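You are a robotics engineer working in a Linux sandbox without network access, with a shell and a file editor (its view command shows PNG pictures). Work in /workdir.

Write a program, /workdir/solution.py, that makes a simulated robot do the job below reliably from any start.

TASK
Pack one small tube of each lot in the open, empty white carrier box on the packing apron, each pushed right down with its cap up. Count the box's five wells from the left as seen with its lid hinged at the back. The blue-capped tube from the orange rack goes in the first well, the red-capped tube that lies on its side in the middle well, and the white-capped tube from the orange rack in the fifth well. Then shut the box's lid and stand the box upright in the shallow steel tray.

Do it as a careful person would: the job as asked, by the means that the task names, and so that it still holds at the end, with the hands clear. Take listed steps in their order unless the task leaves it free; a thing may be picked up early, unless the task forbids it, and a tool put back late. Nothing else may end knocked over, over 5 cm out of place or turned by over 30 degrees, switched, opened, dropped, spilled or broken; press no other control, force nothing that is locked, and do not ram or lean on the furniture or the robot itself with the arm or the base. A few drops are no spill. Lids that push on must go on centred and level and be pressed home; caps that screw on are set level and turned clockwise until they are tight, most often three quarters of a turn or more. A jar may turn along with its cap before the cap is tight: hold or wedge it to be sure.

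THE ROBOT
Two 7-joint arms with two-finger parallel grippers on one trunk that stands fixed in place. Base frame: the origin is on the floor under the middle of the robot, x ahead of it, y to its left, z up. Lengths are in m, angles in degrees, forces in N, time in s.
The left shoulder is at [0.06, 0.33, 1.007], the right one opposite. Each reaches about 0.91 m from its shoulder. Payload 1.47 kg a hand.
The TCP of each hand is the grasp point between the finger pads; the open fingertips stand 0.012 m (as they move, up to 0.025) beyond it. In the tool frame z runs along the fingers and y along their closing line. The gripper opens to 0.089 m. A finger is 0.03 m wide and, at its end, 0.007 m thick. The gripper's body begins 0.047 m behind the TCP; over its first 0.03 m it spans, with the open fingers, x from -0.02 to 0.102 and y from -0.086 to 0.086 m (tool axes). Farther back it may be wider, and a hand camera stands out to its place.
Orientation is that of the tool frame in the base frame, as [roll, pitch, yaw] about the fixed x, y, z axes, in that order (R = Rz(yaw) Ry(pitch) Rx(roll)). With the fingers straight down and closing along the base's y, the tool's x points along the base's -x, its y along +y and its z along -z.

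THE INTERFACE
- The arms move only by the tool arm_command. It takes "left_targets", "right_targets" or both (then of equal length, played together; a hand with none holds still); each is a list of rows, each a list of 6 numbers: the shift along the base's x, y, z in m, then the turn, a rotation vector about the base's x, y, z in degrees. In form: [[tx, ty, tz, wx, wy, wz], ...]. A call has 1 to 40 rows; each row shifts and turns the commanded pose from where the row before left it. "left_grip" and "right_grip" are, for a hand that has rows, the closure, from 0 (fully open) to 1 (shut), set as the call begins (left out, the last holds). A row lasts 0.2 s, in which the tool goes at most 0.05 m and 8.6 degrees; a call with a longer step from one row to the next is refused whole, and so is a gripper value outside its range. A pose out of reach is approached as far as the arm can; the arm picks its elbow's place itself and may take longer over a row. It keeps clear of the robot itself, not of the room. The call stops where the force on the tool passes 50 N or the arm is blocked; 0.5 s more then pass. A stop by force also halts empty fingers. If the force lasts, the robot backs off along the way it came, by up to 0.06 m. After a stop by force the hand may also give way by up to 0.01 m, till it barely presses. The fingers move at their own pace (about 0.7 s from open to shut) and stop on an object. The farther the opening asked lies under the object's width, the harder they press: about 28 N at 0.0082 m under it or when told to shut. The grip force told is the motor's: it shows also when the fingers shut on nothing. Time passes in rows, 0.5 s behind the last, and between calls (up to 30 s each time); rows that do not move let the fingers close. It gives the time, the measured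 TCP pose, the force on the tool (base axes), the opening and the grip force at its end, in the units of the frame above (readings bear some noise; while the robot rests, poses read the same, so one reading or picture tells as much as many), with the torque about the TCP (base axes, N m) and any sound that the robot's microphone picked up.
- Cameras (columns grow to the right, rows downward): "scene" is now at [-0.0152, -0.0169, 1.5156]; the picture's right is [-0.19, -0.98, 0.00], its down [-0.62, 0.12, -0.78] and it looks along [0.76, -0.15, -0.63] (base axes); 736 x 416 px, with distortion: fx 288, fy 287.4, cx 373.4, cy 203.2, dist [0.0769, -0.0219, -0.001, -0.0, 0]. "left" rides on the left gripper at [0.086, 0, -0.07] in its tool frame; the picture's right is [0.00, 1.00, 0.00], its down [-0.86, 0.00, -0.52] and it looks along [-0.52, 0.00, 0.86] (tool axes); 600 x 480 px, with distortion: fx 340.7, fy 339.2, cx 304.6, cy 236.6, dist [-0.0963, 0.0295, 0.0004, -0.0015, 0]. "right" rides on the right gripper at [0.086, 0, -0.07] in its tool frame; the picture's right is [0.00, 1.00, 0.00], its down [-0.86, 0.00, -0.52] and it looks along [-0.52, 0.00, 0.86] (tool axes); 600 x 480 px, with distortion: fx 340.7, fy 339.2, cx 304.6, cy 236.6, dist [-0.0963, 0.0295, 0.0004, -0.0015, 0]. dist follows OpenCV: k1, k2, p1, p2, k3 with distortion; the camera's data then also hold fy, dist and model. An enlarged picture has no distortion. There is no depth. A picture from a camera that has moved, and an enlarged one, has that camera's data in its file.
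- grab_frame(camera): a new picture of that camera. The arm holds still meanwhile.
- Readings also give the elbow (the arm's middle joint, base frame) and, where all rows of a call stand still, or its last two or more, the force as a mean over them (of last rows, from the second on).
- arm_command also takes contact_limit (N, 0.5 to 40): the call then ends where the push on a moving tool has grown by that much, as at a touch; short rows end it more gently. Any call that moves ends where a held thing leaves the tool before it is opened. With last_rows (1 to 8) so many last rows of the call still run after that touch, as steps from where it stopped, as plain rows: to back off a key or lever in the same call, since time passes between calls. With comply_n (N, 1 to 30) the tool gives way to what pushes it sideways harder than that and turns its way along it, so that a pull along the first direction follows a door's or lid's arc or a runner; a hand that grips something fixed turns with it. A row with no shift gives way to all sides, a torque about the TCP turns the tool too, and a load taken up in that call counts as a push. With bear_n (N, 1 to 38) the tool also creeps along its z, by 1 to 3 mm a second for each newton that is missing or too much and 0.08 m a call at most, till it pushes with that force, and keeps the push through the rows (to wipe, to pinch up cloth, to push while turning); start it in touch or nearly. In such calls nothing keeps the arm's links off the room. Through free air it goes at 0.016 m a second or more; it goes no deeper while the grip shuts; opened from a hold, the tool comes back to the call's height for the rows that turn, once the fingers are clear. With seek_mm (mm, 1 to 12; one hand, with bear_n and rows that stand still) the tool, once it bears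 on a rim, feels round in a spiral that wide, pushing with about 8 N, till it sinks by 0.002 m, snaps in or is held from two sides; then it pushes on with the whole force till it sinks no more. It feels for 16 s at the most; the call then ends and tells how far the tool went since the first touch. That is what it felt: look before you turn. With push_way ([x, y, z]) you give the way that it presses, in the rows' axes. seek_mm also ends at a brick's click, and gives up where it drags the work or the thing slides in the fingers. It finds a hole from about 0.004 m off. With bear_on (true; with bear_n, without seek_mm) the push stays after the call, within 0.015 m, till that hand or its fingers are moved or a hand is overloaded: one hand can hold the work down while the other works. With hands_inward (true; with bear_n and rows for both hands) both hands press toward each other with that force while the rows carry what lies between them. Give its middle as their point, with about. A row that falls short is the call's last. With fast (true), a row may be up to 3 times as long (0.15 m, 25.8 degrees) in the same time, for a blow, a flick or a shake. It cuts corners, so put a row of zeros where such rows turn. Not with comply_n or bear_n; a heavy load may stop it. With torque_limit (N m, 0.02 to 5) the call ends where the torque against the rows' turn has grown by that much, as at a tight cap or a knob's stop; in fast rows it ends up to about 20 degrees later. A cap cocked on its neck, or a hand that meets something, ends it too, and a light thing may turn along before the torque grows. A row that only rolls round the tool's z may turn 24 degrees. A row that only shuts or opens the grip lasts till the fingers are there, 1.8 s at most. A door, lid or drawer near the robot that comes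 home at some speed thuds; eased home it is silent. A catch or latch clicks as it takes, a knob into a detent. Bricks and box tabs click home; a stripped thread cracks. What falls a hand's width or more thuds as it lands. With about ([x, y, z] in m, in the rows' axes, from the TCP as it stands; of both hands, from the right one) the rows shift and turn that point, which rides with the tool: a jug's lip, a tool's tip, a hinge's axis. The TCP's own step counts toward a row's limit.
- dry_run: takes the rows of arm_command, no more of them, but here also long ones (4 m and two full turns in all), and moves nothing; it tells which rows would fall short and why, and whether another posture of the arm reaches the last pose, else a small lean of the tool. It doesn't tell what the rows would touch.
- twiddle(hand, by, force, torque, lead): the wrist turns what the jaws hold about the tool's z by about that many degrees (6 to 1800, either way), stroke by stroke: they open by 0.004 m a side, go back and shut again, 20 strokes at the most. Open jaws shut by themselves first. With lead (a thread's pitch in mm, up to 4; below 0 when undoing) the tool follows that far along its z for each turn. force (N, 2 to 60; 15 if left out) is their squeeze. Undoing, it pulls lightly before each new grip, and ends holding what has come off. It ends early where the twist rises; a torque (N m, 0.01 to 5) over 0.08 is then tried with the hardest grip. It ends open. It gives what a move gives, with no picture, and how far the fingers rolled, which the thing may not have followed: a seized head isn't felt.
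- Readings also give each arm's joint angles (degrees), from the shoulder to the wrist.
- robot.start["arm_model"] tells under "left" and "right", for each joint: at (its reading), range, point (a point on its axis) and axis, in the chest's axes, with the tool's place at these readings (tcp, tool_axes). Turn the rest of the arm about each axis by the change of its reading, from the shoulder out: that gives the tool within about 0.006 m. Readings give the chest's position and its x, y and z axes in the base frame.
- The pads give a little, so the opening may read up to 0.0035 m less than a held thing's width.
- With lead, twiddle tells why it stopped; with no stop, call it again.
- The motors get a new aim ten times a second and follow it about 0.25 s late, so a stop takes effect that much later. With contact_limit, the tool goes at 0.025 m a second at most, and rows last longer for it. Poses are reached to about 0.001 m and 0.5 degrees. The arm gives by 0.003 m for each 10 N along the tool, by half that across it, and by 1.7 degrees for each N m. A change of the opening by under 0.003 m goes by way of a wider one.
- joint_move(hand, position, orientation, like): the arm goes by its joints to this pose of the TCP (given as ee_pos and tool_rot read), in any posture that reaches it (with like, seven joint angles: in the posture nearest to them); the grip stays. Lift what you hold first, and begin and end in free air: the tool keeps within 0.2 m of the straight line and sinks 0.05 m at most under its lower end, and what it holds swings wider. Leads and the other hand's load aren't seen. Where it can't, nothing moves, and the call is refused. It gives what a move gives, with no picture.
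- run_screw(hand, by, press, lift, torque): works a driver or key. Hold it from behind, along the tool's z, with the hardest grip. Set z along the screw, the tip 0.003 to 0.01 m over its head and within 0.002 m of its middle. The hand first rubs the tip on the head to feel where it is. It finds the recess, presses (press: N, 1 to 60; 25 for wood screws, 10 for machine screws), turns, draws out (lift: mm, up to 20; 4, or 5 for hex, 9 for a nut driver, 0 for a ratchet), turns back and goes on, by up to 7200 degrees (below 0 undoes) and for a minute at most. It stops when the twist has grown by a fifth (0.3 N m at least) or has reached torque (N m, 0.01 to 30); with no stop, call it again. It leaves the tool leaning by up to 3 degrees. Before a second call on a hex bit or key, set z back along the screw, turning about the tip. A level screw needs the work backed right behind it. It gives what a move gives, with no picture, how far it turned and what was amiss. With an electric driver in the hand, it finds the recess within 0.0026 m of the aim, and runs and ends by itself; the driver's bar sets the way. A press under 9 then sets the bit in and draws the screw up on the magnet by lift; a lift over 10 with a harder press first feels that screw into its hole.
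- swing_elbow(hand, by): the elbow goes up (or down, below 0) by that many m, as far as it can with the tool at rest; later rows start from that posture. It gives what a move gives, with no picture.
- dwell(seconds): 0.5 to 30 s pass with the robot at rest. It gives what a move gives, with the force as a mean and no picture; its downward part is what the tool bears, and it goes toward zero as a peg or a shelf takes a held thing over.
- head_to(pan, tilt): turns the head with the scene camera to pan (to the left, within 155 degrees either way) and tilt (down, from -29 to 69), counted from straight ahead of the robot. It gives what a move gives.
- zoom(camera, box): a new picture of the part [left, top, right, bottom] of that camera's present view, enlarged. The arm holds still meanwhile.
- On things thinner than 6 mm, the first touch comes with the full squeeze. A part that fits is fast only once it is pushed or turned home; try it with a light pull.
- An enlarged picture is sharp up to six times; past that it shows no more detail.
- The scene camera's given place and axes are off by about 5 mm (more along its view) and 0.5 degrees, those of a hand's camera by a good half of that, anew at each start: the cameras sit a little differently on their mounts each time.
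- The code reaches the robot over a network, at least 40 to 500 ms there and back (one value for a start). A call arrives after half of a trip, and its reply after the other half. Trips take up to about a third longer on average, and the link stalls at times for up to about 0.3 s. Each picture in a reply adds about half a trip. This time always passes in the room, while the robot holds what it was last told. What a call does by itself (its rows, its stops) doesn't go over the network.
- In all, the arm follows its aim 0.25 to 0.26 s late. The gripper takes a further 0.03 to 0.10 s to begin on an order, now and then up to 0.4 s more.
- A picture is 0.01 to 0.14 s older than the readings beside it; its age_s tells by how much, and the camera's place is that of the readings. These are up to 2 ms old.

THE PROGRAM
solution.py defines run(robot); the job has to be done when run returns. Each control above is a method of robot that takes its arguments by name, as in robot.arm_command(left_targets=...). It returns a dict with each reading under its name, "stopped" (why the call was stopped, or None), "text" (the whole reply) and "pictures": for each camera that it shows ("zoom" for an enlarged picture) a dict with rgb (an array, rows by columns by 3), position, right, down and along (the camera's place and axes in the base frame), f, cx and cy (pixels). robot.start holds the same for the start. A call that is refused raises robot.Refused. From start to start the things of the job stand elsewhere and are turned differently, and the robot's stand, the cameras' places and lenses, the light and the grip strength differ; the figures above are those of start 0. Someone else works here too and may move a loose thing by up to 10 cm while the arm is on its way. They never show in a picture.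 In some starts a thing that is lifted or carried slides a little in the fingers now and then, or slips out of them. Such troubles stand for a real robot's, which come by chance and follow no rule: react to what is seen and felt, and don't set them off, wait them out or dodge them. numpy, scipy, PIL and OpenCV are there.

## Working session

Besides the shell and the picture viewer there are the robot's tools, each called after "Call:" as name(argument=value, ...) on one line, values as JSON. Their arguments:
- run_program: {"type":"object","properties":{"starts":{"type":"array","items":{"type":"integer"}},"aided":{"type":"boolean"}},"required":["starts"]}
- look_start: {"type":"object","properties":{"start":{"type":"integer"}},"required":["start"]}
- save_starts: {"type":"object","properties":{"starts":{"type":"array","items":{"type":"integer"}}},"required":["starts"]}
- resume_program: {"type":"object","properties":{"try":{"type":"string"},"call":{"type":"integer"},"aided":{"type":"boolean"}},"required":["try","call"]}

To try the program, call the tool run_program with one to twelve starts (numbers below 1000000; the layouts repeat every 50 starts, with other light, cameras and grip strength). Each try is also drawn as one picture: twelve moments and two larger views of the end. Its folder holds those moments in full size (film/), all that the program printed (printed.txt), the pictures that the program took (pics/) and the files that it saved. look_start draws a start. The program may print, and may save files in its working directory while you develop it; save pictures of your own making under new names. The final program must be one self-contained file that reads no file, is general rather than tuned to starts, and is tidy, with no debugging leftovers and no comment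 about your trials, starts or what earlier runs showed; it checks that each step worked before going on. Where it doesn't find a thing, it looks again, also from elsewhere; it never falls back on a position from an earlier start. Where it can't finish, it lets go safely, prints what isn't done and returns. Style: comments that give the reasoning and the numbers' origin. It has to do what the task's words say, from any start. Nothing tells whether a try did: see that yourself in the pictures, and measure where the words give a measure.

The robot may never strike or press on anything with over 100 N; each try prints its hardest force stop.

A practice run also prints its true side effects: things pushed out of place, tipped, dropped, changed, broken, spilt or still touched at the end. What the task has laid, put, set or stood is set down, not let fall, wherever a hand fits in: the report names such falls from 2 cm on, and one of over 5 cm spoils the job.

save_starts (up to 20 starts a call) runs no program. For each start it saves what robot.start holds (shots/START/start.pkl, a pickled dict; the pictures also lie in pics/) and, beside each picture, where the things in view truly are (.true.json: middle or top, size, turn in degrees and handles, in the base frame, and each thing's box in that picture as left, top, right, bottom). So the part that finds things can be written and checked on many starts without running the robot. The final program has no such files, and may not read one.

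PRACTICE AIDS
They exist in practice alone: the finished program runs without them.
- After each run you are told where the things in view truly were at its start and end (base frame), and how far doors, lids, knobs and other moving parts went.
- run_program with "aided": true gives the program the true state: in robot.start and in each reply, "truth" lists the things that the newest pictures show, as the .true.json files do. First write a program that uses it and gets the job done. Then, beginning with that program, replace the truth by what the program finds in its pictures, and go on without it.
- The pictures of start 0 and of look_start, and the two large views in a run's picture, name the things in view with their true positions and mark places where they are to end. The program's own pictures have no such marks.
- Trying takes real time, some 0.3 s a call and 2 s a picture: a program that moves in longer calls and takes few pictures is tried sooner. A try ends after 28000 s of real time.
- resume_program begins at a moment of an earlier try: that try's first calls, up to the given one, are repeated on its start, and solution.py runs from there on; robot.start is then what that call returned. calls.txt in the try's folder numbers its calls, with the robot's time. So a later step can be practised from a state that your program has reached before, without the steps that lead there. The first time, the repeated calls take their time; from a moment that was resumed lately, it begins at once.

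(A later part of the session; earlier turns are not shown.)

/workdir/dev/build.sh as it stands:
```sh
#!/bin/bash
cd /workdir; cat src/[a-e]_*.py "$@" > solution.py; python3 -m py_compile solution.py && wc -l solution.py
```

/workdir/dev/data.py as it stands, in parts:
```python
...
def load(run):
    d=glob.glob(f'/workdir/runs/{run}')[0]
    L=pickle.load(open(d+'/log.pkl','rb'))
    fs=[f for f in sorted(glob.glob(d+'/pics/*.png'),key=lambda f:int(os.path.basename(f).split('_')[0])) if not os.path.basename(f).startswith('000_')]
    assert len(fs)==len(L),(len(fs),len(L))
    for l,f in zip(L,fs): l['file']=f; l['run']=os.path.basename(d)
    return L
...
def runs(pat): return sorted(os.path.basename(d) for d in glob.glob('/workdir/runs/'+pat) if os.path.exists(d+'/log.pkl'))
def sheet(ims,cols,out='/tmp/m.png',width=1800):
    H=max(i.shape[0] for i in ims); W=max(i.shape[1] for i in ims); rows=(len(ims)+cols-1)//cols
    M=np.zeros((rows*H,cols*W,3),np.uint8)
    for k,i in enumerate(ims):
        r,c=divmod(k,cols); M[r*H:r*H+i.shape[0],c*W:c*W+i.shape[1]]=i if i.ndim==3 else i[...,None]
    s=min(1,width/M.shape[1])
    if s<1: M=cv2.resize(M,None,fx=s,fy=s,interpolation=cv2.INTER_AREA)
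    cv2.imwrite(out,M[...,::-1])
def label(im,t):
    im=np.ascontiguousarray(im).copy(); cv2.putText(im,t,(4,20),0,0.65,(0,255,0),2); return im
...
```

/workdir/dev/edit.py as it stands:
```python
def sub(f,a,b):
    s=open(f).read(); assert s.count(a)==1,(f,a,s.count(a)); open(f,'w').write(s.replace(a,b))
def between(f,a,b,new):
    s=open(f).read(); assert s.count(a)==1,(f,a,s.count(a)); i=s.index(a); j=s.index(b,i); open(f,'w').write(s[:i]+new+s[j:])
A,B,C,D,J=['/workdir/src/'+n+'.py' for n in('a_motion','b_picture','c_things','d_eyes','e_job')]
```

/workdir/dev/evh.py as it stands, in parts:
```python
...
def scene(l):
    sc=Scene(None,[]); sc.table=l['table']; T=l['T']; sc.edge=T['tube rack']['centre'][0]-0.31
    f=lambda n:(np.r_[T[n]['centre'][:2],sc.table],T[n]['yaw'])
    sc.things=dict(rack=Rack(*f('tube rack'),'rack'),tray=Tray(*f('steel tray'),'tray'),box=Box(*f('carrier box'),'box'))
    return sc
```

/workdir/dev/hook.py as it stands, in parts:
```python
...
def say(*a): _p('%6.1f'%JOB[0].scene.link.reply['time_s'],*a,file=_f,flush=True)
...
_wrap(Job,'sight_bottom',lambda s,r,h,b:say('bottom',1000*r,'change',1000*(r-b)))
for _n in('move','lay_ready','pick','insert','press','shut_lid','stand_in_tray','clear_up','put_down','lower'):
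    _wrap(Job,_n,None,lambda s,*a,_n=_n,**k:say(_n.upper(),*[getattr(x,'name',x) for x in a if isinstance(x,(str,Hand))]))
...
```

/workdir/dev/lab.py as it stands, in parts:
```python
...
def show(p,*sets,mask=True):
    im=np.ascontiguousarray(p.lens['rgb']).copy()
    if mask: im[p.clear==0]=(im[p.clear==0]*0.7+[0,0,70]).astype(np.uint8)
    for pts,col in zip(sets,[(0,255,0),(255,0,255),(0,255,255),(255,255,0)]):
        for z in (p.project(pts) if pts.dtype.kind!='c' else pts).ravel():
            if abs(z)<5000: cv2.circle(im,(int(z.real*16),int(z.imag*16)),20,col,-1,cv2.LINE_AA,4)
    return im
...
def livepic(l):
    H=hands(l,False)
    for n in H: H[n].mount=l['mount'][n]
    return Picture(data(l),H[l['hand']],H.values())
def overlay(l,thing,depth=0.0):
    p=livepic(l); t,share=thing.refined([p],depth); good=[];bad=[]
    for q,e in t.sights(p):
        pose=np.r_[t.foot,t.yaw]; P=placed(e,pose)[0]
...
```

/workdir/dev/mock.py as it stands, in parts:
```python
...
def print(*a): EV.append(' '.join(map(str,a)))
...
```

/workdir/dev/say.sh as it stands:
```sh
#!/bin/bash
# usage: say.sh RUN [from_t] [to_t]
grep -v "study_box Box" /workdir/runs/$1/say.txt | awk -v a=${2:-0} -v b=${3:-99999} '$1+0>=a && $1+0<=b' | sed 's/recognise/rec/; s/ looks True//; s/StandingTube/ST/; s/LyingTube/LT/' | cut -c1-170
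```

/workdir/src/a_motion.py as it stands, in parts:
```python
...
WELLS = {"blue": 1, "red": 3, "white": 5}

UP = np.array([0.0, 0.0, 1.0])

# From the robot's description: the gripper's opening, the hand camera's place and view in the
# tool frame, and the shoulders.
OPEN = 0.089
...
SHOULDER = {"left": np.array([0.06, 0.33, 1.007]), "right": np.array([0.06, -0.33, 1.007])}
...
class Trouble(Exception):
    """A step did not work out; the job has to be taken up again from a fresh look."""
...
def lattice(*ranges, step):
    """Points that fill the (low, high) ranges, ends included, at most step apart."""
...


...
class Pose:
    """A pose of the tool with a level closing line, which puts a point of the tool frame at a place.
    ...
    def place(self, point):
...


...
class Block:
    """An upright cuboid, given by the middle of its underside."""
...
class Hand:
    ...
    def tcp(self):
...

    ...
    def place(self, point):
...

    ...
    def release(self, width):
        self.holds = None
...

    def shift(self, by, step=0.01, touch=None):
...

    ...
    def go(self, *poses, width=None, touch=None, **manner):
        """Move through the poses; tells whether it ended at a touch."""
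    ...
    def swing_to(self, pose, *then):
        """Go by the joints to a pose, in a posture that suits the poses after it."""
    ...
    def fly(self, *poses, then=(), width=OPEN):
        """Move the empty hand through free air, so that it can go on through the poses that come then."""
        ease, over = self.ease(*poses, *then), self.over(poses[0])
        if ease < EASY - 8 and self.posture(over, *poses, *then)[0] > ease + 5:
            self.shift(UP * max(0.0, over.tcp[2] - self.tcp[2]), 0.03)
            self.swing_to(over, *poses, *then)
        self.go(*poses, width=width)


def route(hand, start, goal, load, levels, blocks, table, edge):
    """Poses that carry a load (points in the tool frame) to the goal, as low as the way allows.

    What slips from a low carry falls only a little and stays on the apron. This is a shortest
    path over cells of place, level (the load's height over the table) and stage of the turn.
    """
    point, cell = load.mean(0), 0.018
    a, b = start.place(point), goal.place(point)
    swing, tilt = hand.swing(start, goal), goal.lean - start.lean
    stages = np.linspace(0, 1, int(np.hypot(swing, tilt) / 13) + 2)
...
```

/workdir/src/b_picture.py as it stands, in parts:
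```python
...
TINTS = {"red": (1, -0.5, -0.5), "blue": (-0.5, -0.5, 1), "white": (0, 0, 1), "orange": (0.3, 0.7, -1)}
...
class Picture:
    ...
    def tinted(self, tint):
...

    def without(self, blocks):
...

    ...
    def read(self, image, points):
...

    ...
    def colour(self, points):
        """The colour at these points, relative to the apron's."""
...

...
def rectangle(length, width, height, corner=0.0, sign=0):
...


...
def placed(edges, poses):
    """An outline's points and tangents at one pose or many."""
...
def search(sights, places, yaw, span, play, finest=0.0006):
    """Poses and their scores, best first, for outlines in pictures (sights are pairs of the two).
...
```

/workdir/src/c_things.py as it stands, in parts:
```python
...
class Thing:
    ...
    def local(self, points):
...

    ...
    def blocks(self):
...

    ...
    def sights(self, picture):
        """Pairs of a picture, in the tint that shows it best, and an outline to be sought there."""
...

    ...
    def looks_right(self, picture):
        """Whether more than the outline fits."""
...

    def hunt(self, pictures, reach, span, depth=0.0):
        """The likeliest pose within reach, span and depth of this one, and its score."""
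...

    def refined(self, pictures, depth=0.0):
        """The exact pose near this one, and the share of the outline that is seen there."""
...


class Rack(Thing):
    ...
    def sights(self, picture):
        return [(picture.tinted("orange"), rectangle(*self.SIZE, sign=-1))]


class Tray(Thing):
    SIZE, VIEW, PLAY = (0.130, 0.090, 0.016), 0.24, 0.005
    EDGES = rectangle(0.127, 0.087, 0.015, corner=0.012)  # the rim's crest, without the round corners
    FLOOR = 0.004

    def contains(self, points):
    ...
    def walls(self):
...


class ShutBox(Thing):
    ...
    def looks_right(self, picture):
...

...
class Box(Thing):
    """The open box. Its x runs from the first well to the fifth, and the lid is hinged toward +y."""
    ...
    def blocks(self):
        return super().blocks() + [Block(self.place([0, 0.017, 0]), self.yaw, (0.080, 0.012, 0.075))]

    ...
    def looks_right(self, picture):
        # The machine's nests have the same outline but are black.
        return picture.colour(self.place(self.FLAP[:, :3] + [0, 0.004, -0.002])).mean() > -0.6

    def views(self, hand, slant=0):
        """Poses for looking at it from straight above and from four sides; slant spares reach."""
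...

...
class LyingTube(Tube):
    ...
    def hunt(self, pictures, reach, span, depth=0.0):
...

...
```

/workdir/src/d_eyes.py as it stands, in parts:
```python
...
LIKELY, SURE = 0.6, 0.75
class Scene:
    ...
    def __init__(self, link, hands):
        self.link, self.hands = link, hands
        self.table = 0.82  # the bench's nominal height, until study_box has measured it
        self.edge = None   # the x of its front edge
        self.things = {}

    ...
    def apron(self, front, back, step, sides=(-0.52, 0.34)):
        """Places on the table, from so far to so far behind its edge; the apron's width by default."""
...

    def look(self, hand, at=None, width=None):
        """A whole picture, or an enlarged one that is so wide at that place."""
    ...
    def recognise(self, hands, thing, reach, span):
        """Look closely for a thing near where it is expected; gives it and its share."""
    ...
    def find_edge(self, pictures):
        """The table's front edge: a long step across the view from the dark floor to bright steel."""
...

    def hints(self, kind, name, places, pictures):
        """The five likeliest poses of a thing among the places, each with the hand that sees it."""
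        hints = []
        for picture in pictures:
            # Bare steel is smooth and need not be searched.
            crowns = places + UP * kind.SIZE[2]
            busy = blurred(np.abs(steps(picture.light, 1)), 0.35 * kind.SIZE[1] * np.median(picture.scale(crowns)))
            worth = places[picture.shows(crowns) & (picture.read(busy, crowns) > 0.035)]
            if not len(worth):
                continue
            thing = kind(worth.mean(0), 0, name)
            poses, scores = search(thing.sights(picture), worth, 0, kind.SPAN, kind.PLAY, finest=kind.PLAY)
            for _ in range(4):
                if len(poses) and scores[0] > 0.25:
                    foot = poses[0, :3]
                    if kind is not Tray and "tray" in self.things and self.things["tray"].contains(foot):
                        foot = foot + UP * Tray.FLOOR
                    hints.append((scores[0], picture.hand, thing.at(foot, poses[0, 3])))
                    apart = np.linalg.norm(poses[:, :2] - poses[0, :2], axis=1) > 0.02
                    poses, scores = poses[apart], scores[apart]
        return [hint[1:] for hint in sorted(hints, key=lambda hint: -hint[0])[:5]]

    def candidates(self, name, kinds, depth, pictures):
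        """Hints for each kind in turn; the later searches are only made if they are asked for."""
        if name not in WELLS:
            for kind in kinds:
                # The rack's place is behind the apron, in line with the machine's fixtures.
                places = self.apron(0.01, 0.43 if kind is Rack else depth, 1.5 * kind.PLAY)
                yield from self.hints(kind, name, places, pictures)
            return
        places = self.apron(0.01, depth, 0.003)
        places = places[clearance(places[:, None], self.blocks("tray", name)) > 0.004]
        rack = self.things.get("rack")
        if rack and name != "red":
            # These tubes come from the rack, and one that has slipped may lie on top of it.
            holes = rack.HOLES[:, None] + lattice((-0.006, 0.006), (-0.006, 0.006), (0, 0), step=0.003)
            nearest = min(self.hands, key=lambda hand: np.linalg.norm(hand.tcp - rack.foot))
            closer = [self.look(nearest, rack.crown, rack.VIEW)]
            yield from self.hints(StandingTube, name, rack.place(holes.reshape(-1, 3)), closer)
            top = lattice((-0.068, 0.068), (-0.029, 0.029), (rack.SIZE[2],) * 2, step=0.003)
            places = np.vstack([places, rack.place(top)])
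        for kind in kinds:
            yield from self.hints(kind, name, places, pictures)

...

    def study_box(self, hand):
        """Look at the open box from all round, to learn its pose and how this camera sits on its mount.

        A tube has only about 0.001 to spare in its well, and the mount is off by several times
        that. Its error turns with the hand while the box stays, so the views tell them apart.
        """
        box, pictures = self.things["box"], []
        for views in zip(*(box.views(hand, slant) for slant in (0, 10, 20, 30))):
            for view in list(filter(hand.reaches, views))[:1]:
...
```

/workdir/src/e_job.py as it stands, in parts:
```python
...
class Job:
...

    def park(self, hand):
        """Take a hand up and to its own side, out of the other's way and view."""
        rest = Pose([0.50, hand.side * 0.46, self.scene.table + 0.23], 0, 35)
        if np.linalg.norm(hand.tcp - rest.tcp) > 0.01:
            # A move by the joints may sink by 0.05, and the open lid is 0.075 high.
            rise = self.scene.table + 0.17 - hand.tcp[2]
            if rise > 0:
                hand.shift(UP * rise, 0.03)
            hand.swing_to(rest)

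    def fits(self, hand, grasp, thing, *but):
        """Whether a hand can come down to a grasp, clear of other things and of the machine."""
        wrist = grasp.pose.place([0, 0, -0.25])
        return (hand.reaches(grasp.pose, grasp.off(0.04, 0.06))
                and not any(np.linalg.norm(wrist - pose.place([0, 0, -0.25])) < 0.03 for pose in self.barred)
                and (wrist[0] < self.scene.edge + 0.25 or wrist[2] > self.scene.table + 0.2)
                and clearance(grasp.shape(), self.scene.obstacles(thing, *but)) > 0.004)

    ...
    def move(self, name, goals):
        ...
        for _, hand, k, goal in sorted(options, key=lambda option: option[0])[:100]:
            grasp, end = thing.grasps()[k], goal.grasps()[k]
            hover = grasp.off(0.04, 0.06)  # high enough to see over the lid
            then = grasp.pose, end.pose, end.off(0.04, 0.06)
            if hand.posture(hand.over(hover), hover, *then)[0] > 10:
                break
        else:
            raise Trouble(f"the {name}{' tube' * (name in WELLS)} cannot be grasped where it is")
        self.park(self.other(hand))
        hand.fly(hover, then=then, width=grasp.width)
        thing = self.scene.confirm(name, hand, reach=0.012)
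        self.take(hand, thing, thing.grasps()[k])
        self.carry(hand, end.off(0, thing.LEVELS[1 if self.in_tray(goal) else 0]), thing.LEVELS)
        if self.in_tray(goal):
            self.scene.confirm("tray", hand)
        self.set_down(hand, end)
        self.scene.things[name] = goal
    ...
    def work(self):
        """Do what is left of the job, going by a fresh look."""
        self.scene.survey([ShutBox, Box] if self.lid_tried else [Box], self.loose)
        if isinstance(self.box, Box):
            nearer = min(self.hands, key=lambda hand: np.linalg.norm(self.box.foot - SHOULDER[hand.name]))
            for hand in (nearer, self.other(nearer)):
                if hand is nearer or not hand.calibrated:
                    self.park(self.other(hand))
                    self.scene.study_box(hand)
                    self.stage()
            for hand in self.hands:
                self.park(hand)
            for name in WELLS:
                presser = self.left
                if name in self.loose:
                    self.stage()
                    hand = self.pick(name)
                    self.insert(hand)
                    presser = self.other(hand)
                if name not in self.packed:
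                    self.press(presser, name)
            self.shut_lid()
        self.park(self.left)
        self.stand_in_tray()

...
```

```bash
cd /workdir && cat /tmp/oa | tail -2; cat > /tmp/e.py <<'EOF'
exec(open('dev/edit.py').read())
import re
# park moves to the hand
between(J,"    def park(self, hand):","    def fits(self","")
s=open(J).read()
s=re.sub(r"self\.park\((self\.other\(hand\)|hand|self\.left)\)",r"\1.park()",s); open(J,'w').write(s)
assert 'self.park' not in s
sub(A,'''        self.go(*poses, width=width)

''','''        self.go(*poses, width=width)

    def park(self):
        """Go up and to this hand's own side, out of the other's way and view."""
        rest = Pose([0.50, self.side * 0.46, BENCH + 0.23], 0, 35)
        if np.linalg.norm(self.tcp - rest.tcp) > 0.01:
            # A move by the joints may sink by 0.05, and the open lid is 0.075 high.
            if self.tcp[2] < BENCH + 0.17:
                self.shift(UP * (BENCH + 0.17 - self.tcp[2]), 0.03)
            self.swing_to(rest)

''')
sub(A,'''UP = np.array([0.0, 0.0, 1.0])
''','''UP = np.array([0.0, 0.0, 1.0])
BENCH = 0.82  # the table's nominal height; the cameras measure the true one
''')
sub(D,'''        self.table = 0.82  # the bench's nominal height, until study_box has measured it
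        self.edge = None   # the x of its front edge
''','''        self.table = BENCH  # until study_box has measured it
        self.edge = None    # the x of its front edge
''')
sub(C,"Block(self.place([0, 0.017, 0]), self.yaw, (0.080, 0.012, 0.075))","Block(self.place([0, 0.017, 0.051]), self.yaw, (0.080, 0.012, 0.024))")
sub(D,'''"""The five likeliest poses of a thing among the places, each with the hand that sees it."""''','''"""Each picture's four likeliest poses of a thing among the places, with the hand that sees it."""''')
sub(D,"return [hint[1:] for hint in sorted(hints, key=lambda hint: -hint[0])[:5]]","return [hint[1:] for hint in sorted(hints, key=lambda hint: -hint[0])]")
between(D,"        places = self.apron(0.01, depth, 0.003)","    def study_box(self, hand):",'''        rack, tray = self.things.get("rack"), self.things.get("tray")
        at_rack = []
        if rack and name != "red":
            # These tubes come from the rack, and one that has slipped may lie on top of it.
            holes = rack.HOLES[:, None] + lattice((-0.006, 0.006), (-0.006, 0.006), (0, 0), step=0.003)
            top = lattice((-0.068, 0.068), (-0.029, 0.029), (rack.SIZE[2],) * 2, step=0.003)
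            nearest = min(self.hands, key=lambda hand: np.linalg.norm(hand.tcp - rack.foot))
            closer = [self.look(nearest, rack.crown, rack.VIEW)]
            yield from self.hints(StandingTube, name, rack.place(holes.reshape(-1, 3)), closer)
            at_rack = [(LyingTube, name, rack.place(top), closer)]
        # A tube's edges are fainter than those of the things around it, so these are masked.
        known = self.blocks("tray", name) + (tray.walls() if tray else [])
        places, bare = self.apron(0.01, depth, 0.003), [picture.without(known) for picture in pictures]
        for question in [(kind, name, places, bare) for kind in kinds] + at_rack:
            yield from self.hints(*question)

    def lookouts(self):
        """Pictures from one place after another, and how far behind the table's edge to search them.

        Both hands look down from side by side, high enough to see the whole apron. The fingers
        hide a part of it, so they look from three places, and ever farther back: the machine's
        fixtures begin 0.29 behind the edge. At last one hand looks behind the box.
        """
        for x, y, depth in ((0.53, -0.06, 0.255), (0.45, -0.11, 0.3), (0.60, -0.01, 0.36)):
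            for hand in self.hands:
                hand.release(OPEN)
                hand.swing_to(Pose([x, y + 0.19 * hand.side, self.table + 0.28], 0, 40))
            yield [self.look(hand) for hand in self.hands], depth
        box = self.things.get("box")
        if isinstance(box, Box):
            hand, other = self.by_reach(box)
            other.park()
            for view in filter(hand.reaches, box.views(hand)[1:]):
                hand.fly(view)
                yield [self.look(hand)], 0.36

    def by_reach(self, thing):
        """Both hands, the one whose shoulder is nearer to the thing first."""
        return sorted(self.hands, key=lambda hand: np.linalg.norm(thing.foot - SHOULDER[hand.name]))

    def survey(self, boxes, tubes):
        """Find the rack, the tray, the box (as one of these kinds) and these tubes afresh."""
        wanted = {"rack": [Rack], "tray": [Tray], "box": boxes}
        wanted.update({name: [LyingTube, StandingTube] for name in WELLS if name in tubes})
        self.things, shares = {}, dict.fromkeys(wanted, LIKELY)
        for pictures, depth in self.lookouts():
            self.edge = self.edge or self.find_edge(pictures)
            for name, kinds in wanted.items():
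                if self.edge is None or shares[name] >= SURE:
                    continue
                for hand, hint in self.candidates(name, kinds, depth, pictures):
                    found, share = self.recognise([hand], hint, 0.012, 180)
                    if share > shares[name]:
                        self.things[name], shares[name] = found, share
                    if share >= SURE:
                        break
            if min(shares.values()) >= SURE:
                return
        missing = [name + " tube" * (name in WELLS) for name in wanted if name not in self.things]
        if missing:
            raise Trouble("not found: " + ", ".join(missing))

''')
between(J,"            nearer = min(self.hands","                    self.other(hand).park()\n                    self.scene.study_box",'''            nearer, farther = self.scene.by_reach(self.box)
            for hand in (nearer, farther):
                if hand is nearer or not hand.calibrated:
''')
EOF
python3 /tmp/e.py; grep -n "lattice(\*ranges, step=0.02)" src/a_motion.py; dev/say.sh 022_start3 0 30 | head -24; grep -h "survey/rec.* Rack" runs/02[23]*/say.txt | awk '{print $1,$2,$10,$11}' | tr '\n' ';'
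```

```text
white 34 wrong 0 [] colour fails 0 share [0.7  0.78 0.83] score [0.41 0.43 0.49] err [0.7 1.4] neg [[0.5, 0.53, 0.62], [0.37, 0.4, 0.4]]
blue 43 wrong 0 [] colour fails 1 share [0.59 0.75 0.91] score [0.33 0.5  0.61] err [0.7 1.8] neg [[0.0, 0.0, 0.0], [0.0, 0.0, 0.0]]
147:        return self.foot + lattice(*ranges, step=0.02) @ self.axes.T
  10.2 edge 0.5107954545454545
  10.2    #2 survey/rec Rack rack [0.819, -0.109, 0.821] 90 share 0.71 n1 err [-1.09  0.82] 180.0 tilt 0 z 0.831
  10.2    #3 survey/rec Rack rack [0.819, -0.109, 0.824] 90 share 0.68 n1 err [-0.78  0.85] -179.7 tilt 0 z 0.831
  10.2    #4 survey/rec Rack rack [0.815, -0.134, 0.827] -90 share 0.43 n1 err [ -4.65 -24.22] -0.2 tilt 0 z 0.831
  10.2    #5 survey/rec Rack rack [0.814, -0.08, 0.828] 90 share 0.46 n1 err [-5.76 30.45] 179.9 tilt 0 z 0.831
  10.2    #6 survey/rec Rack rack [0.777, -0.068, 0.826] 0 share 0.34 n1 err [-43.14  41.92] 90.2 tilt 0 z 0.831
  10.2    #7 survey/rec Tray tray [0.626, -0.175, 0.816] 51 share 0.79 n1 err [1.82 3.21] 0.2 tilt 0 z 0.828
  10.2    #8 survey/rec Box box [0.768, -0.063, 0.814] 90 share 0.70 n1 err [  41.55 -252.59] 83.1 tilt 0 z 0.845
  10.2    #9 survey/rec Box box [0.765, -0.145, 0.814] -90 share 0.62 n1 err [  38.59 -334.97] -96.6 tilt 0 z 0.845
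  10.2    #10 survey/rec Box box [0.726, 0.19, 0.822] 7 share 1.00 n1 err [0.3  0.38] -0.0 tilt 0 z 0.845
  10.2    #12 survey/rec ST blue [0.806, -0.135, 0.828] 0 share 1.00 n1 err [-0.66  0.83] 90.0 tilt 0 z 0.846
  10.2    #13 survey/rec LT red [0.705, 0.053, 0.817] -97 share 0.93 n1 err [ 1.56 -0.42] -96.8 tilt 88 z 0.826
  10.2    #15 survey/rec ST white [0.813, -0.132, 0.82] 0 share 0.89 looks False n1 err [  5.9  -74.46] 90.0 tilt 0 z 0.846
  10.2    #16 survey/rec ST white [0.808, -0.057, 0.827] 0 share 0.84 n1 err [0.53 1.49] 90.0 tilt 0 z 0.846
  29.6    #19 survey/rec Rack rack [0.804, -0.11, 0.821] 90 share 0.57 n1 err [-15.77   0.2 ] 179.7 tilt 0 z 0.831
  29.6    #20 survey/rec Rack rack [0.81, -0.113, 0.817] -90 share 0.52 n1 err [-10.08  -2.67] -0.1 tilt 0 z 0.831
  29.6    #21 survey/rec Rack rack [0.803, -0.11, 0.825] -90 share 0.52 n1 err [-17.22   0.41] -0.1 tilt 0 z 0.831
  29.6    #22 survey/rec Rack rack [0.804, -0.11, 0.821] -90 share 0.57 n1 err [-15.8    0.21] -0.3 tilt 0 z 0.831
  29.6    #23 survey/rec Rack rack [0.826, -0.11, 0.821] -90 share 0.56 n1 err [6.3  0.13] -0.3 tilt 0 z 0.831
11.5 #2 share 0.96;254.0 #38 share 0.86;418.7 #61 share 0.86;506.9 #115 share 0.86;585.8 #169 share 0.95;665.2 #223 share 0.95;741.4 #277 share 0.91;818.2 #331 share 0.89;10.8 #2 share 0.91;10.2 #2 share 0.71;10.2 #3 share 0.68;10.2 #4 share 0.43;10.2 #5 share 0.46;10.2 #6 share 0.34;29.6 #19 share 0.57;29.6 #20 share 0.52;29.6 #21 share 0.52;29.6 #22 share 0.57;29.6 #23 share 0.56;39.9 #26 share 0.82;250.9 #53 share 0.86;315.9 #92 share 0.91;379.4 #131 share 0.80;441.3 #170 share 0.88;497.7 #209 share 0.86;554.6 #248 share 0.68;554.6 #249 share 0.64;554.6 #250 share 0.30;554.6 #251 share 0.32;554.6 #252 share 0.30;575.0 #267 share 0.57;575.0 #268 share 0.45;575.0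 #269 share 0.21;575.0 #270 share 0.23;575.0 #271 share 0.25;594.9 #284 share 0.75;621.4 #297 share 0.82;10.5 #2 share 0.70;10.5 #3 share 0.93;12.0 #2 share 0.82;10.6 #2 share 0.71;10.6 #3 share 0.89;11.0 #2 share 0.96;10.4 #2 share 0.79;10.0 #2 share 1.00;
```

```bash
cd /workdir && grep -h "survey/rec.* Box box" runs/02[0-3]*/say.txt | awk '$11>0.5 && $13=="True"' | awk '{e=$16; gsub(/\[/,"",e); print $2,$6,$7,$9,$11,$16,$17,$18}' | awk '$5<0.8' | head -20; cat > /tmp/v.py <<'EOF'
exec(open('dev/lab.py').read())
L=load('022_start3')
ims=[overlay(L[8],Box([0.768,-0.063,0.814],90,'box')),overlay(L[9],Box([0.765,-0.145,0.814],-90,'box')),overlay(L[55],Box([0.76,-0.147,0.82],-90,'box')),overlay(L[2],Rack([0.819,-0.109,0.821],90,'rack')),overlay(L[32],Box([0.727,0.19,0.82],7,'box')),overlay(L[33],Box([0.582,0.04,0.82],-90,'box'))]
sheet(ims,3)
EOF
python3 /tmp/v.py
```

```text
#4 [0.712, -0.1, 90 0.51 [ 37.44 -196.8
#84 [0.599, -0.019, -61 0.66 [1.54 1.99] -0.1
#85 [0.596, -0.019, -61 0.76 [-0.96 1.95] -0.2
#103 [0.624, -0.161, -90 0.78 [-1.29 0.47] 0.4
#122 [0.624, -0.16, -90 0.76 [-1. 0.58] 0.4
#175 [0.623, -0.16, -90 0.79 [-1.53 0.95] 0.3
#39 [0.726, 0.073, 10 0.60 [-0.11 -0.24] -0.3
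#40 [0.745, -0.193, 90 0.56 [ 19.47 -266.01]
#52 [0.726, 0.073, 10 0.63 [ 0.37 -0.35]
#55 [0.561, -0.194, 8 0.51 [-165.12 -266.65] -1.9
#59 [0.726, 0.073, 10 0.60 [-0.23 -0.33] -0.3
#61 [0.838, -0.007, -91 0.57 [112.15 -79.93] -100.8
#63 [0.725, 0.075, 10 0.56 [-0.59 1.91] -0.3
#75 [0.726, 0.076, 10 0.60 [-0.55 1.26] -0.3
#88 [0.727, 0.075, 9 0.62 [-0.03 -0.25] -0.5
#95 [0.726, 0.075, 9 0.62 [-0.62 0.2 ]
#98 [0.838, -0.007, -91 0.56 [110.91 -82.09] -100.8
#99 [0.831, 0.324, 180 0.57 [104.15 249.19] 169.7
#110 [0.718, 0.079, 2 0.78 [ 0.06 -0.54]
#137 [0.719, 0.08, 3 0.78 [ 0.79 -0.48]
```

View /tmp/m.png

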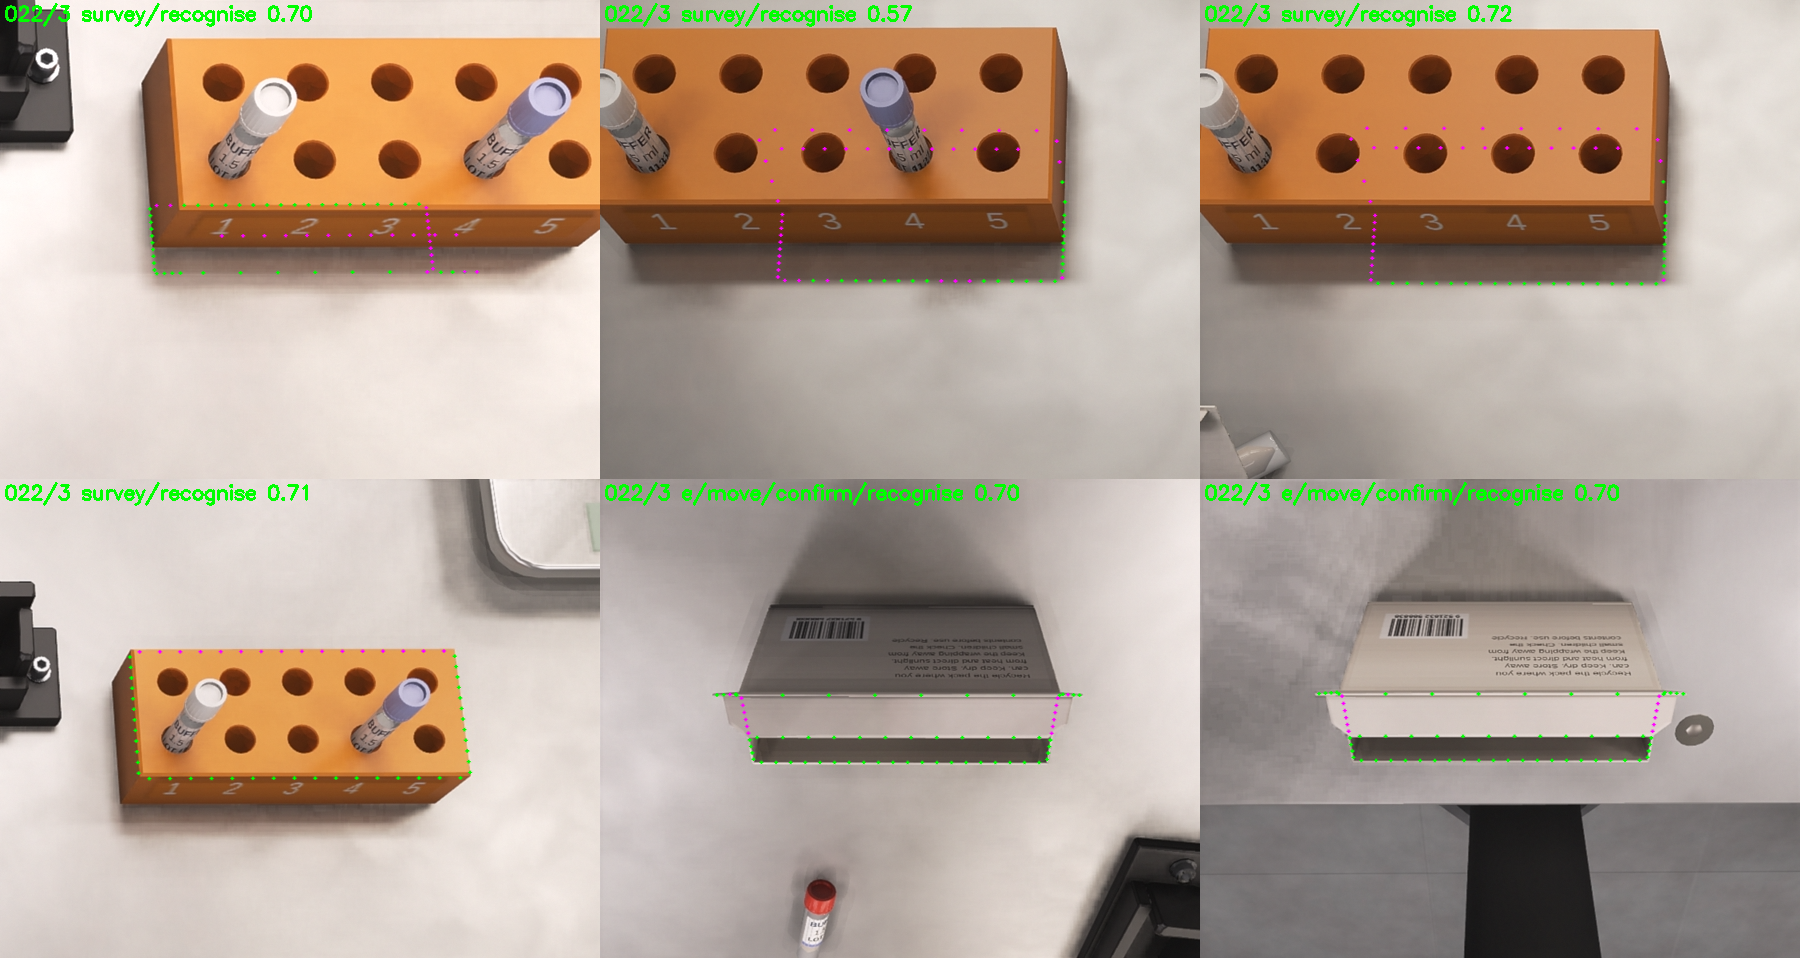

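```bash
cd /workdir && cat > /tmp/e.py <<'EOF'
exec(open('dev/edit.py').read())
sub(C,'''        return [(picture.tinted("orange"), rectangle(*self.SIZE, sign=-1))]
''','''        return [(picture.tinted("orange"), rectangle(*self.SIZE, sign=-1))]

    def exact_sights(self, picture):
        # A side that faces the camera is orange too, so there the silhouette runs along its foot.
        (tinted, edges), = self.sights(picture)
        edges[np.cross(edges[:, 3:6], self.local(picture.eye) - edges[:, :3])[:, 2] < 0, 2] = 0
        return [(tinted, edges)]
''')
sub(C,'''        # The machine's nests have the same outline but are black.
        return picture.colour(self.place(self.FLAP[:, :3] + [0, 0.004, -0.002])).mean() > -0.6
''','''        # The machine's nests and the rack's front have a like outline, but are black and orange.
        flap = picture.colour(self.place(self.FLAP[:, :3] + [0, 0.004, -0.002]))
        return flap.mean() > -0.6 and flap @ TINTS["orange"] < 0.45
''')
EOF
python3 /tmp/e.py; cat > /tmp/v.py <<'EOF'
exec(open('dev/lab.py').read())
import re
out=[];fl=[];ff=[]
for r in runs('02[0-3]*'):
    try: L=load(r)
    except AssertionError: continue
    n=0
    for line in open(f'runs/{r}/say.txt'):
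        m=re.search(r'#(\d+) (\S+) (Rack|Box) \w+ (\[.*?\]) (\S+) share (\S+) looks (\w+) n1 err \[ *(\S+) +(\S+?) *\]',line)
        if not m or 'study' in m[2]: continue
        l=L[int(m[1])]; foot=eval(m[4]); e=np.hypot(float(m[8]),float(m[9])); p=livepic(l)
        if m[3]=='Rack' and e<20 and n<4:
            n+=1; d=0.006*(not any(l['mount'][l['hand']]))
            t,sh=Rack(np.r_[foot[:2],0.82],float(m[5]),'rack').hunt([p],0.012,180,d)[0].refined([p],d); out.append((float(m[6]),sh,e,1000*np.linalg.norm(t.foot[:2]-l['T']['tube rack']['centre'][:2])))
        if m[3]=='Box':
            b=Box(foot,float(m[5]),'box'); c=p.colour(b.place(b.FLAP[:,:3]+[0,0.004,-0.002]))
            (fl if e<5 else ff).append((c.mean(),c@TINTS['orange'],float(m[6]),b.looks_right(p)))
print(np.array(out).T); fl=np.array(fl); print('true',len(fl),fl.min(0),fl.max(0)); print(np.array([f for f in ff if f[2]>0.5]))
EOF
python3 /tmp/v.py
```

```text
Traceback (most recent call last):
  File "/tmp/v.py", line 14, in <module>
    t,sh=Rack(np.r_[foot[:2],0.82],float(m[5]),'rack').hunt([p],0.012,180,d)[0].refined([p],d); out.append((float(m[6]),sh,e,1000*np.linalg.norm(t.foot[:2]-l['T']['tube rack']['centre'][:2])))
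         ~~~~~~~~~~~~~~~~~~~~~~~~~~~~~~~~~~~~~~~~~~~~~~~~~~^^^^^^^^^^^^^^^^^
  File "/workdir/src/c_things.py", line 55, in hunt
    sights = [sight for picture in pictures for sight in self.sights(picture)]
                                                         ~~~~~~~~~~~^^^^^^^^^
  File "/workdir/src/c_things.py", line 71, in sights
    return [(picture.tinted("orange"), rectangle(*self.SIZE, sign=-1))]
                                       ~~~~~~~~~^^^^^^^^^^^^^^^^^^^^^
  File "/workdir/src/b_picture.py", line 128, in rectangle
    half = np.vstack([line((corner - a, -b, height), (a - corner, -b, height), 16, sign),
                      ~~~~^^^^^^^^^^^^^^^^^^^^^^^^^^^^^^^^^^^^^^^^^^^^^^^^^^^^^^^^^^^^^^
TypeError: 'str' object is not callable
```

```bash
cd /workdir && sed -i 's/for line in/for ln in/; s/\\]'"'"',line)/\\]'"'"',ln)/' /tmp/v.py && python3 /tmp/v.py
```

```text
[[ 0.93  0.96  0.66  0.95  1.    0.86  0.82  0.73  0.89  0.93  0.73  0.93  0.82  0.88  0.96  0.86  0.86  0.86  0.91  0.71  0.68  0.57  0.52  0.7   0.93  0.82  0.71  0.89  0.96  0.79  1.  ]
 [ 0.5   0.5   0.5   0.52  0.71  0.5   0.5   0.75  0.61  0.71  0.5   0.64  0.55  0.55  0.71  0.5   0.5   0.5   0.5   0.71  0.64  0.3   0.27  0.5   0.59  0.91  0.71  0.65  0.48  0.71  0.79]
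 [ 2.23  2.73  2.3   2.82  4.04  2.33  0.92  2.21  5.49  1.97  3.56  1.91  2.51  1.87  5.35  3.94  4.09  4.25  2.21  1.36  1.15 15.77 10.43  3.52  1.69  1.93  2.31  3.9   4.19  1.05  4.7 ]
 [ 4.43  2.05  2.06  2.68  8.07  1.89  0.89  3.23  9.73  1.75  5.05  2.39  1.85  1.66  6.29  3.99  4.2   4.42  4.31  4.18  2.   16.09 15.28  5.66  2.73  5.21  2.16  6.09  3.24  1.93  4.73]]
true 128 [-0.23 -0.11  0.51  1.  ] [0.48 0.04 1.   1.  ]
[[ 0.03  0.02  0.51  1.  ]
 [ 0.26  0.01  0.87  1.  ]
 [ 0.35  0.02  1.    1.  ]
 [-0.36  0.14  0.56  1.  ]
 [-0.35  0.04  0.51  1.  ]
 [-0.13  0.    0.57  1.  ]
 [-1.62 -0.1   0.51  0.  ]
 [-0.12  0.    0.56  1.  ]
 [-0.39 -0.01  0.57  1.  ]
 [-0.14  0.47  0.51  0.  ]
 [-0.25  0.09  0.65  1.  ]
 [-0.61  0.1   0.7   0.  ]
 [-0.42  0.48  0.62  0.  ]
 [-0.33  0.56  0.72  0.  ]
 [-0.52  0.13  0.68  1.  ]
 [-0.57  0.14  0.7   1.  ]
 [-0.82  0.12  0.72  0.  ]
 [-0.5   0.13  0.53  1.  ]
 [-0.26  0.54  0.72  0.  ]
 [-0.54  0.14  0.65  1.  ]
 [-0.4   0.55  0.72  0.  ]
 [-0.58  0.13  0.55  1.  ]
 [-0.35  0.54  0.72  0.  ]
 [-0.52  0.13  0.68  1.  ]
 [-0.28  0.55  0.72  0.  ]
 [-0.49  0.15  0.7   1.  ]
 [-0.33  0.54  0.72  0.  ]
 [ 0.02  0.03  0.6   1.  ]
 [-0.43  0.09  0.7   1.  ]]
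```

```bash
cd /workdir && cat > /tmp/v2.py <<'EOF'
exec(open('dev/lab.py').read())
ims=[]
for r,k in (('022_start3',2),('022_start0',2),('022_start0',38),('022_start4',2),('022_start3',19),('022_start6',2)):
    l=load(r)[k]; p=livepic(l); t=Rack(np.r_[l['T']['tube rack']['centre'][:2],0.82],-90,'rack'); t,sh=t.refined([p],0.006)
    q,e=t.exact_sights(p)[0]; im=show(p,placed(e,np.r_[t.foot,t.yaw])[0]); ims.append(label(im,f'{sh:.2f} {t.foot}'))
    if len(ims)in(2,): ims.append(np.dstack([np.clip(q.light*200,0,255).astype(np.uint8)]*3))
sheet(ims[:6],3)
EOF
python3 /tmp/v2.py
```

```text
(no output)
```

View /tmp/m.png

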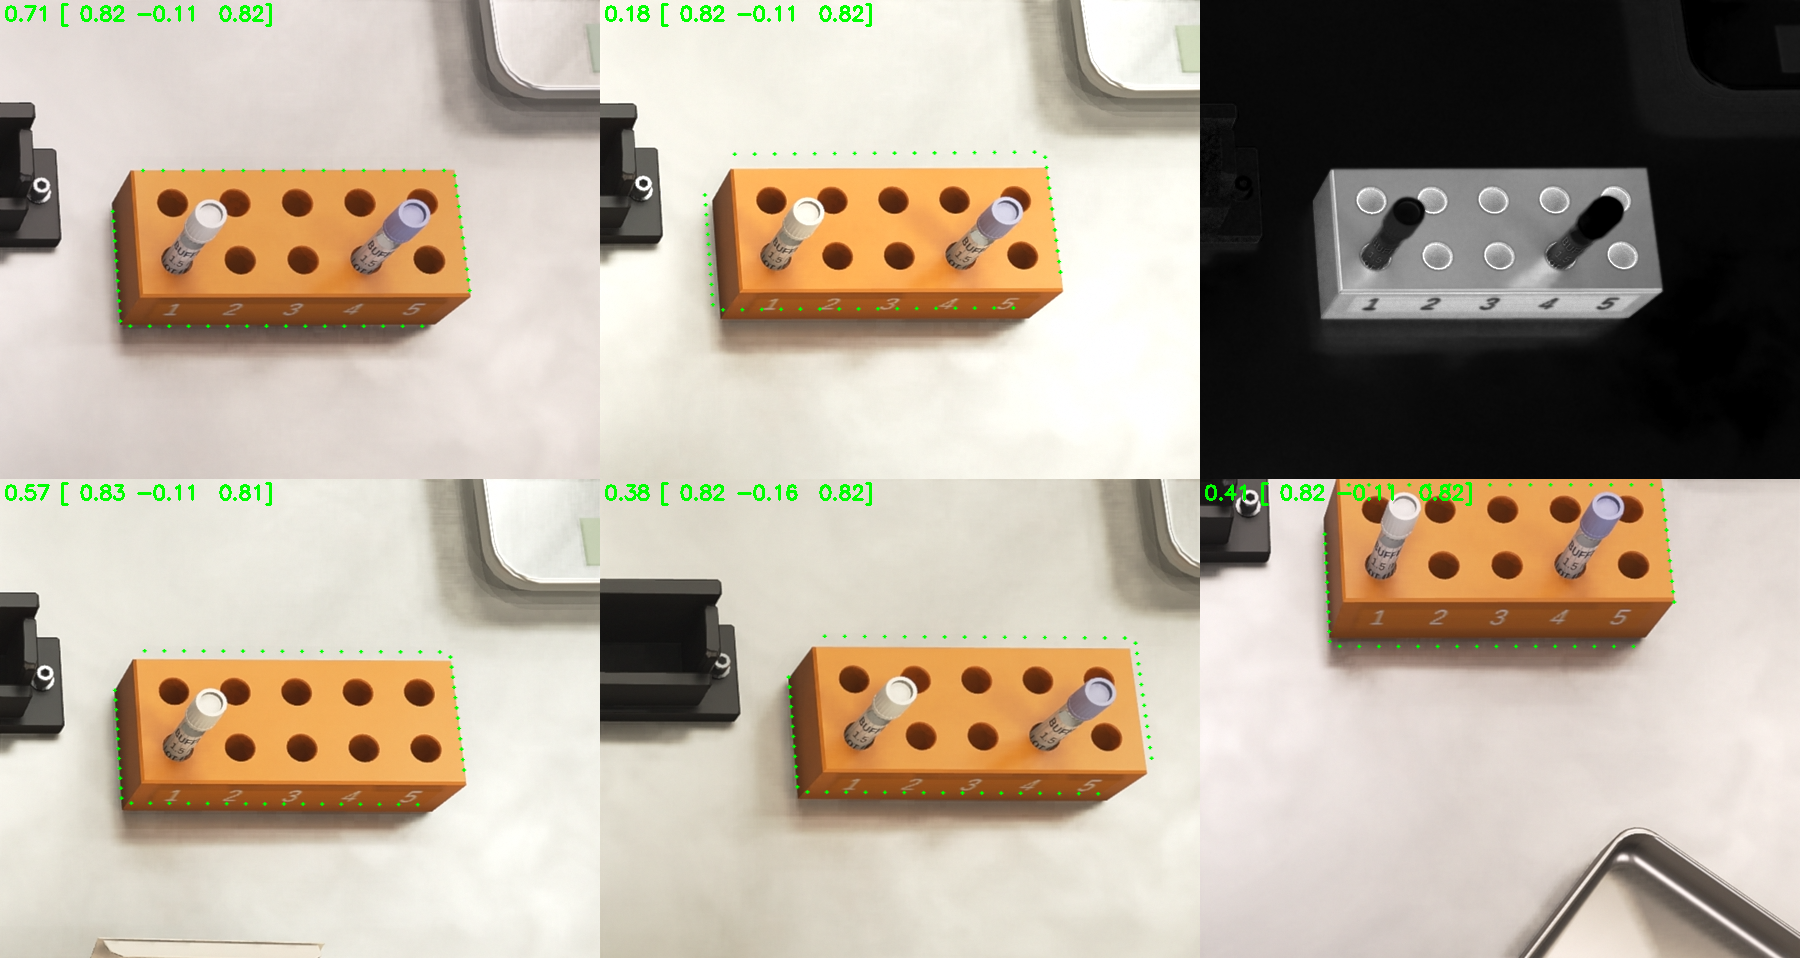

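```bash
cd /workdir && cat > /tmp/e.py <<'EOF'
exec(open('dev/edit.py').read())
between(C,'''
    def exact_sights(self, picture):
        # A side that faces''','''

class Tray''','')
between(C,"        # The machine's nests and the rack's front","\n    def views",'''        # The machine's nests and the rack's front have a like outline, but are black and orange.
        flap = picture.colour(self.place(self.FLAP[:, :3] + [0, 0.004, -0.002]))
        inside = picture.colour(self.place(self.RIM[:20, :3] + [0, 0.003, 0]))
        return flap.mean() > -0.6 and max(flap @ TINTS["orange"], inside @ TINTS["orange"]) < 0.35
''')
EOF
python3 /tmp/e.py; sed -i "s/c@TINTS\['orange'\],/c@TINTS['orange'],p.colour(b.place(b.RIM[:20,:3]+[0,0.003,0]))@TINTS['orange'],/; s/f\[2\]>0.5/f[3]>0.58 and f[4]/; s/e<20 and n<4/0/" /tmp/v.py; python3 /tmp/v.py; sed -n 64,78p src/c_things.py; sed -i "s/for _n in('move'/for _n in('move'/" dev/hook.py; dev/build.sh dev/hook.py; python3 dev/mock.py 0 4 -v
```

```text
[]
true 128 [-0.23 -0.11 -0.09  0.51  1.  ] [0.48 0.04 0.09 1.   1.  ]
[[0.26 0.01 0.05 0.87 1.  ]
 [0.35 0.02 0.03 1.   1.  ]]


class Rack(Thing):
    SIZE, VIEW = (0.136, 0.058, 0.022), 0.22
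    HOLES = lattice((-0.052, 0.052), (-0.013, 0.013), (0.003, 0.003), step=0.0261)

    def sights(self, picture):
        return [(picture.tinted("orange"), rectangle(*self.SIZE, sign=-1))]


class Tray(Thing):
    SIZE, VIEW, PLAY = (0.130, 0.090, 0.016), 0.24, 0.005
    EDGES = rectangle(0.127, 0.087, 0.015, corner=0.012)  # the rim's crest, without the round corners
    FLOOR = 0.004

1693 solution.py
0 ok e=0.51 bL bL bR rL wR bR | 0.17,-0.04 near 0.11 re    cpu 7
1 ok e=0.46 bL bL bR rL wR bR | 0.16,-0.16 near 0.12 re    cpu 6
2 ok e=0.51 bL bL bR rL bR wR bR | 0.15,-0.10 0.17,0.00 near 0.10 re    cpu 7
3 ok e=0.51 bL bL bR rL wR bR | 0.17,-0.04 near 0.11 re moveL   cpu 6
4 ok, 0 failed
```

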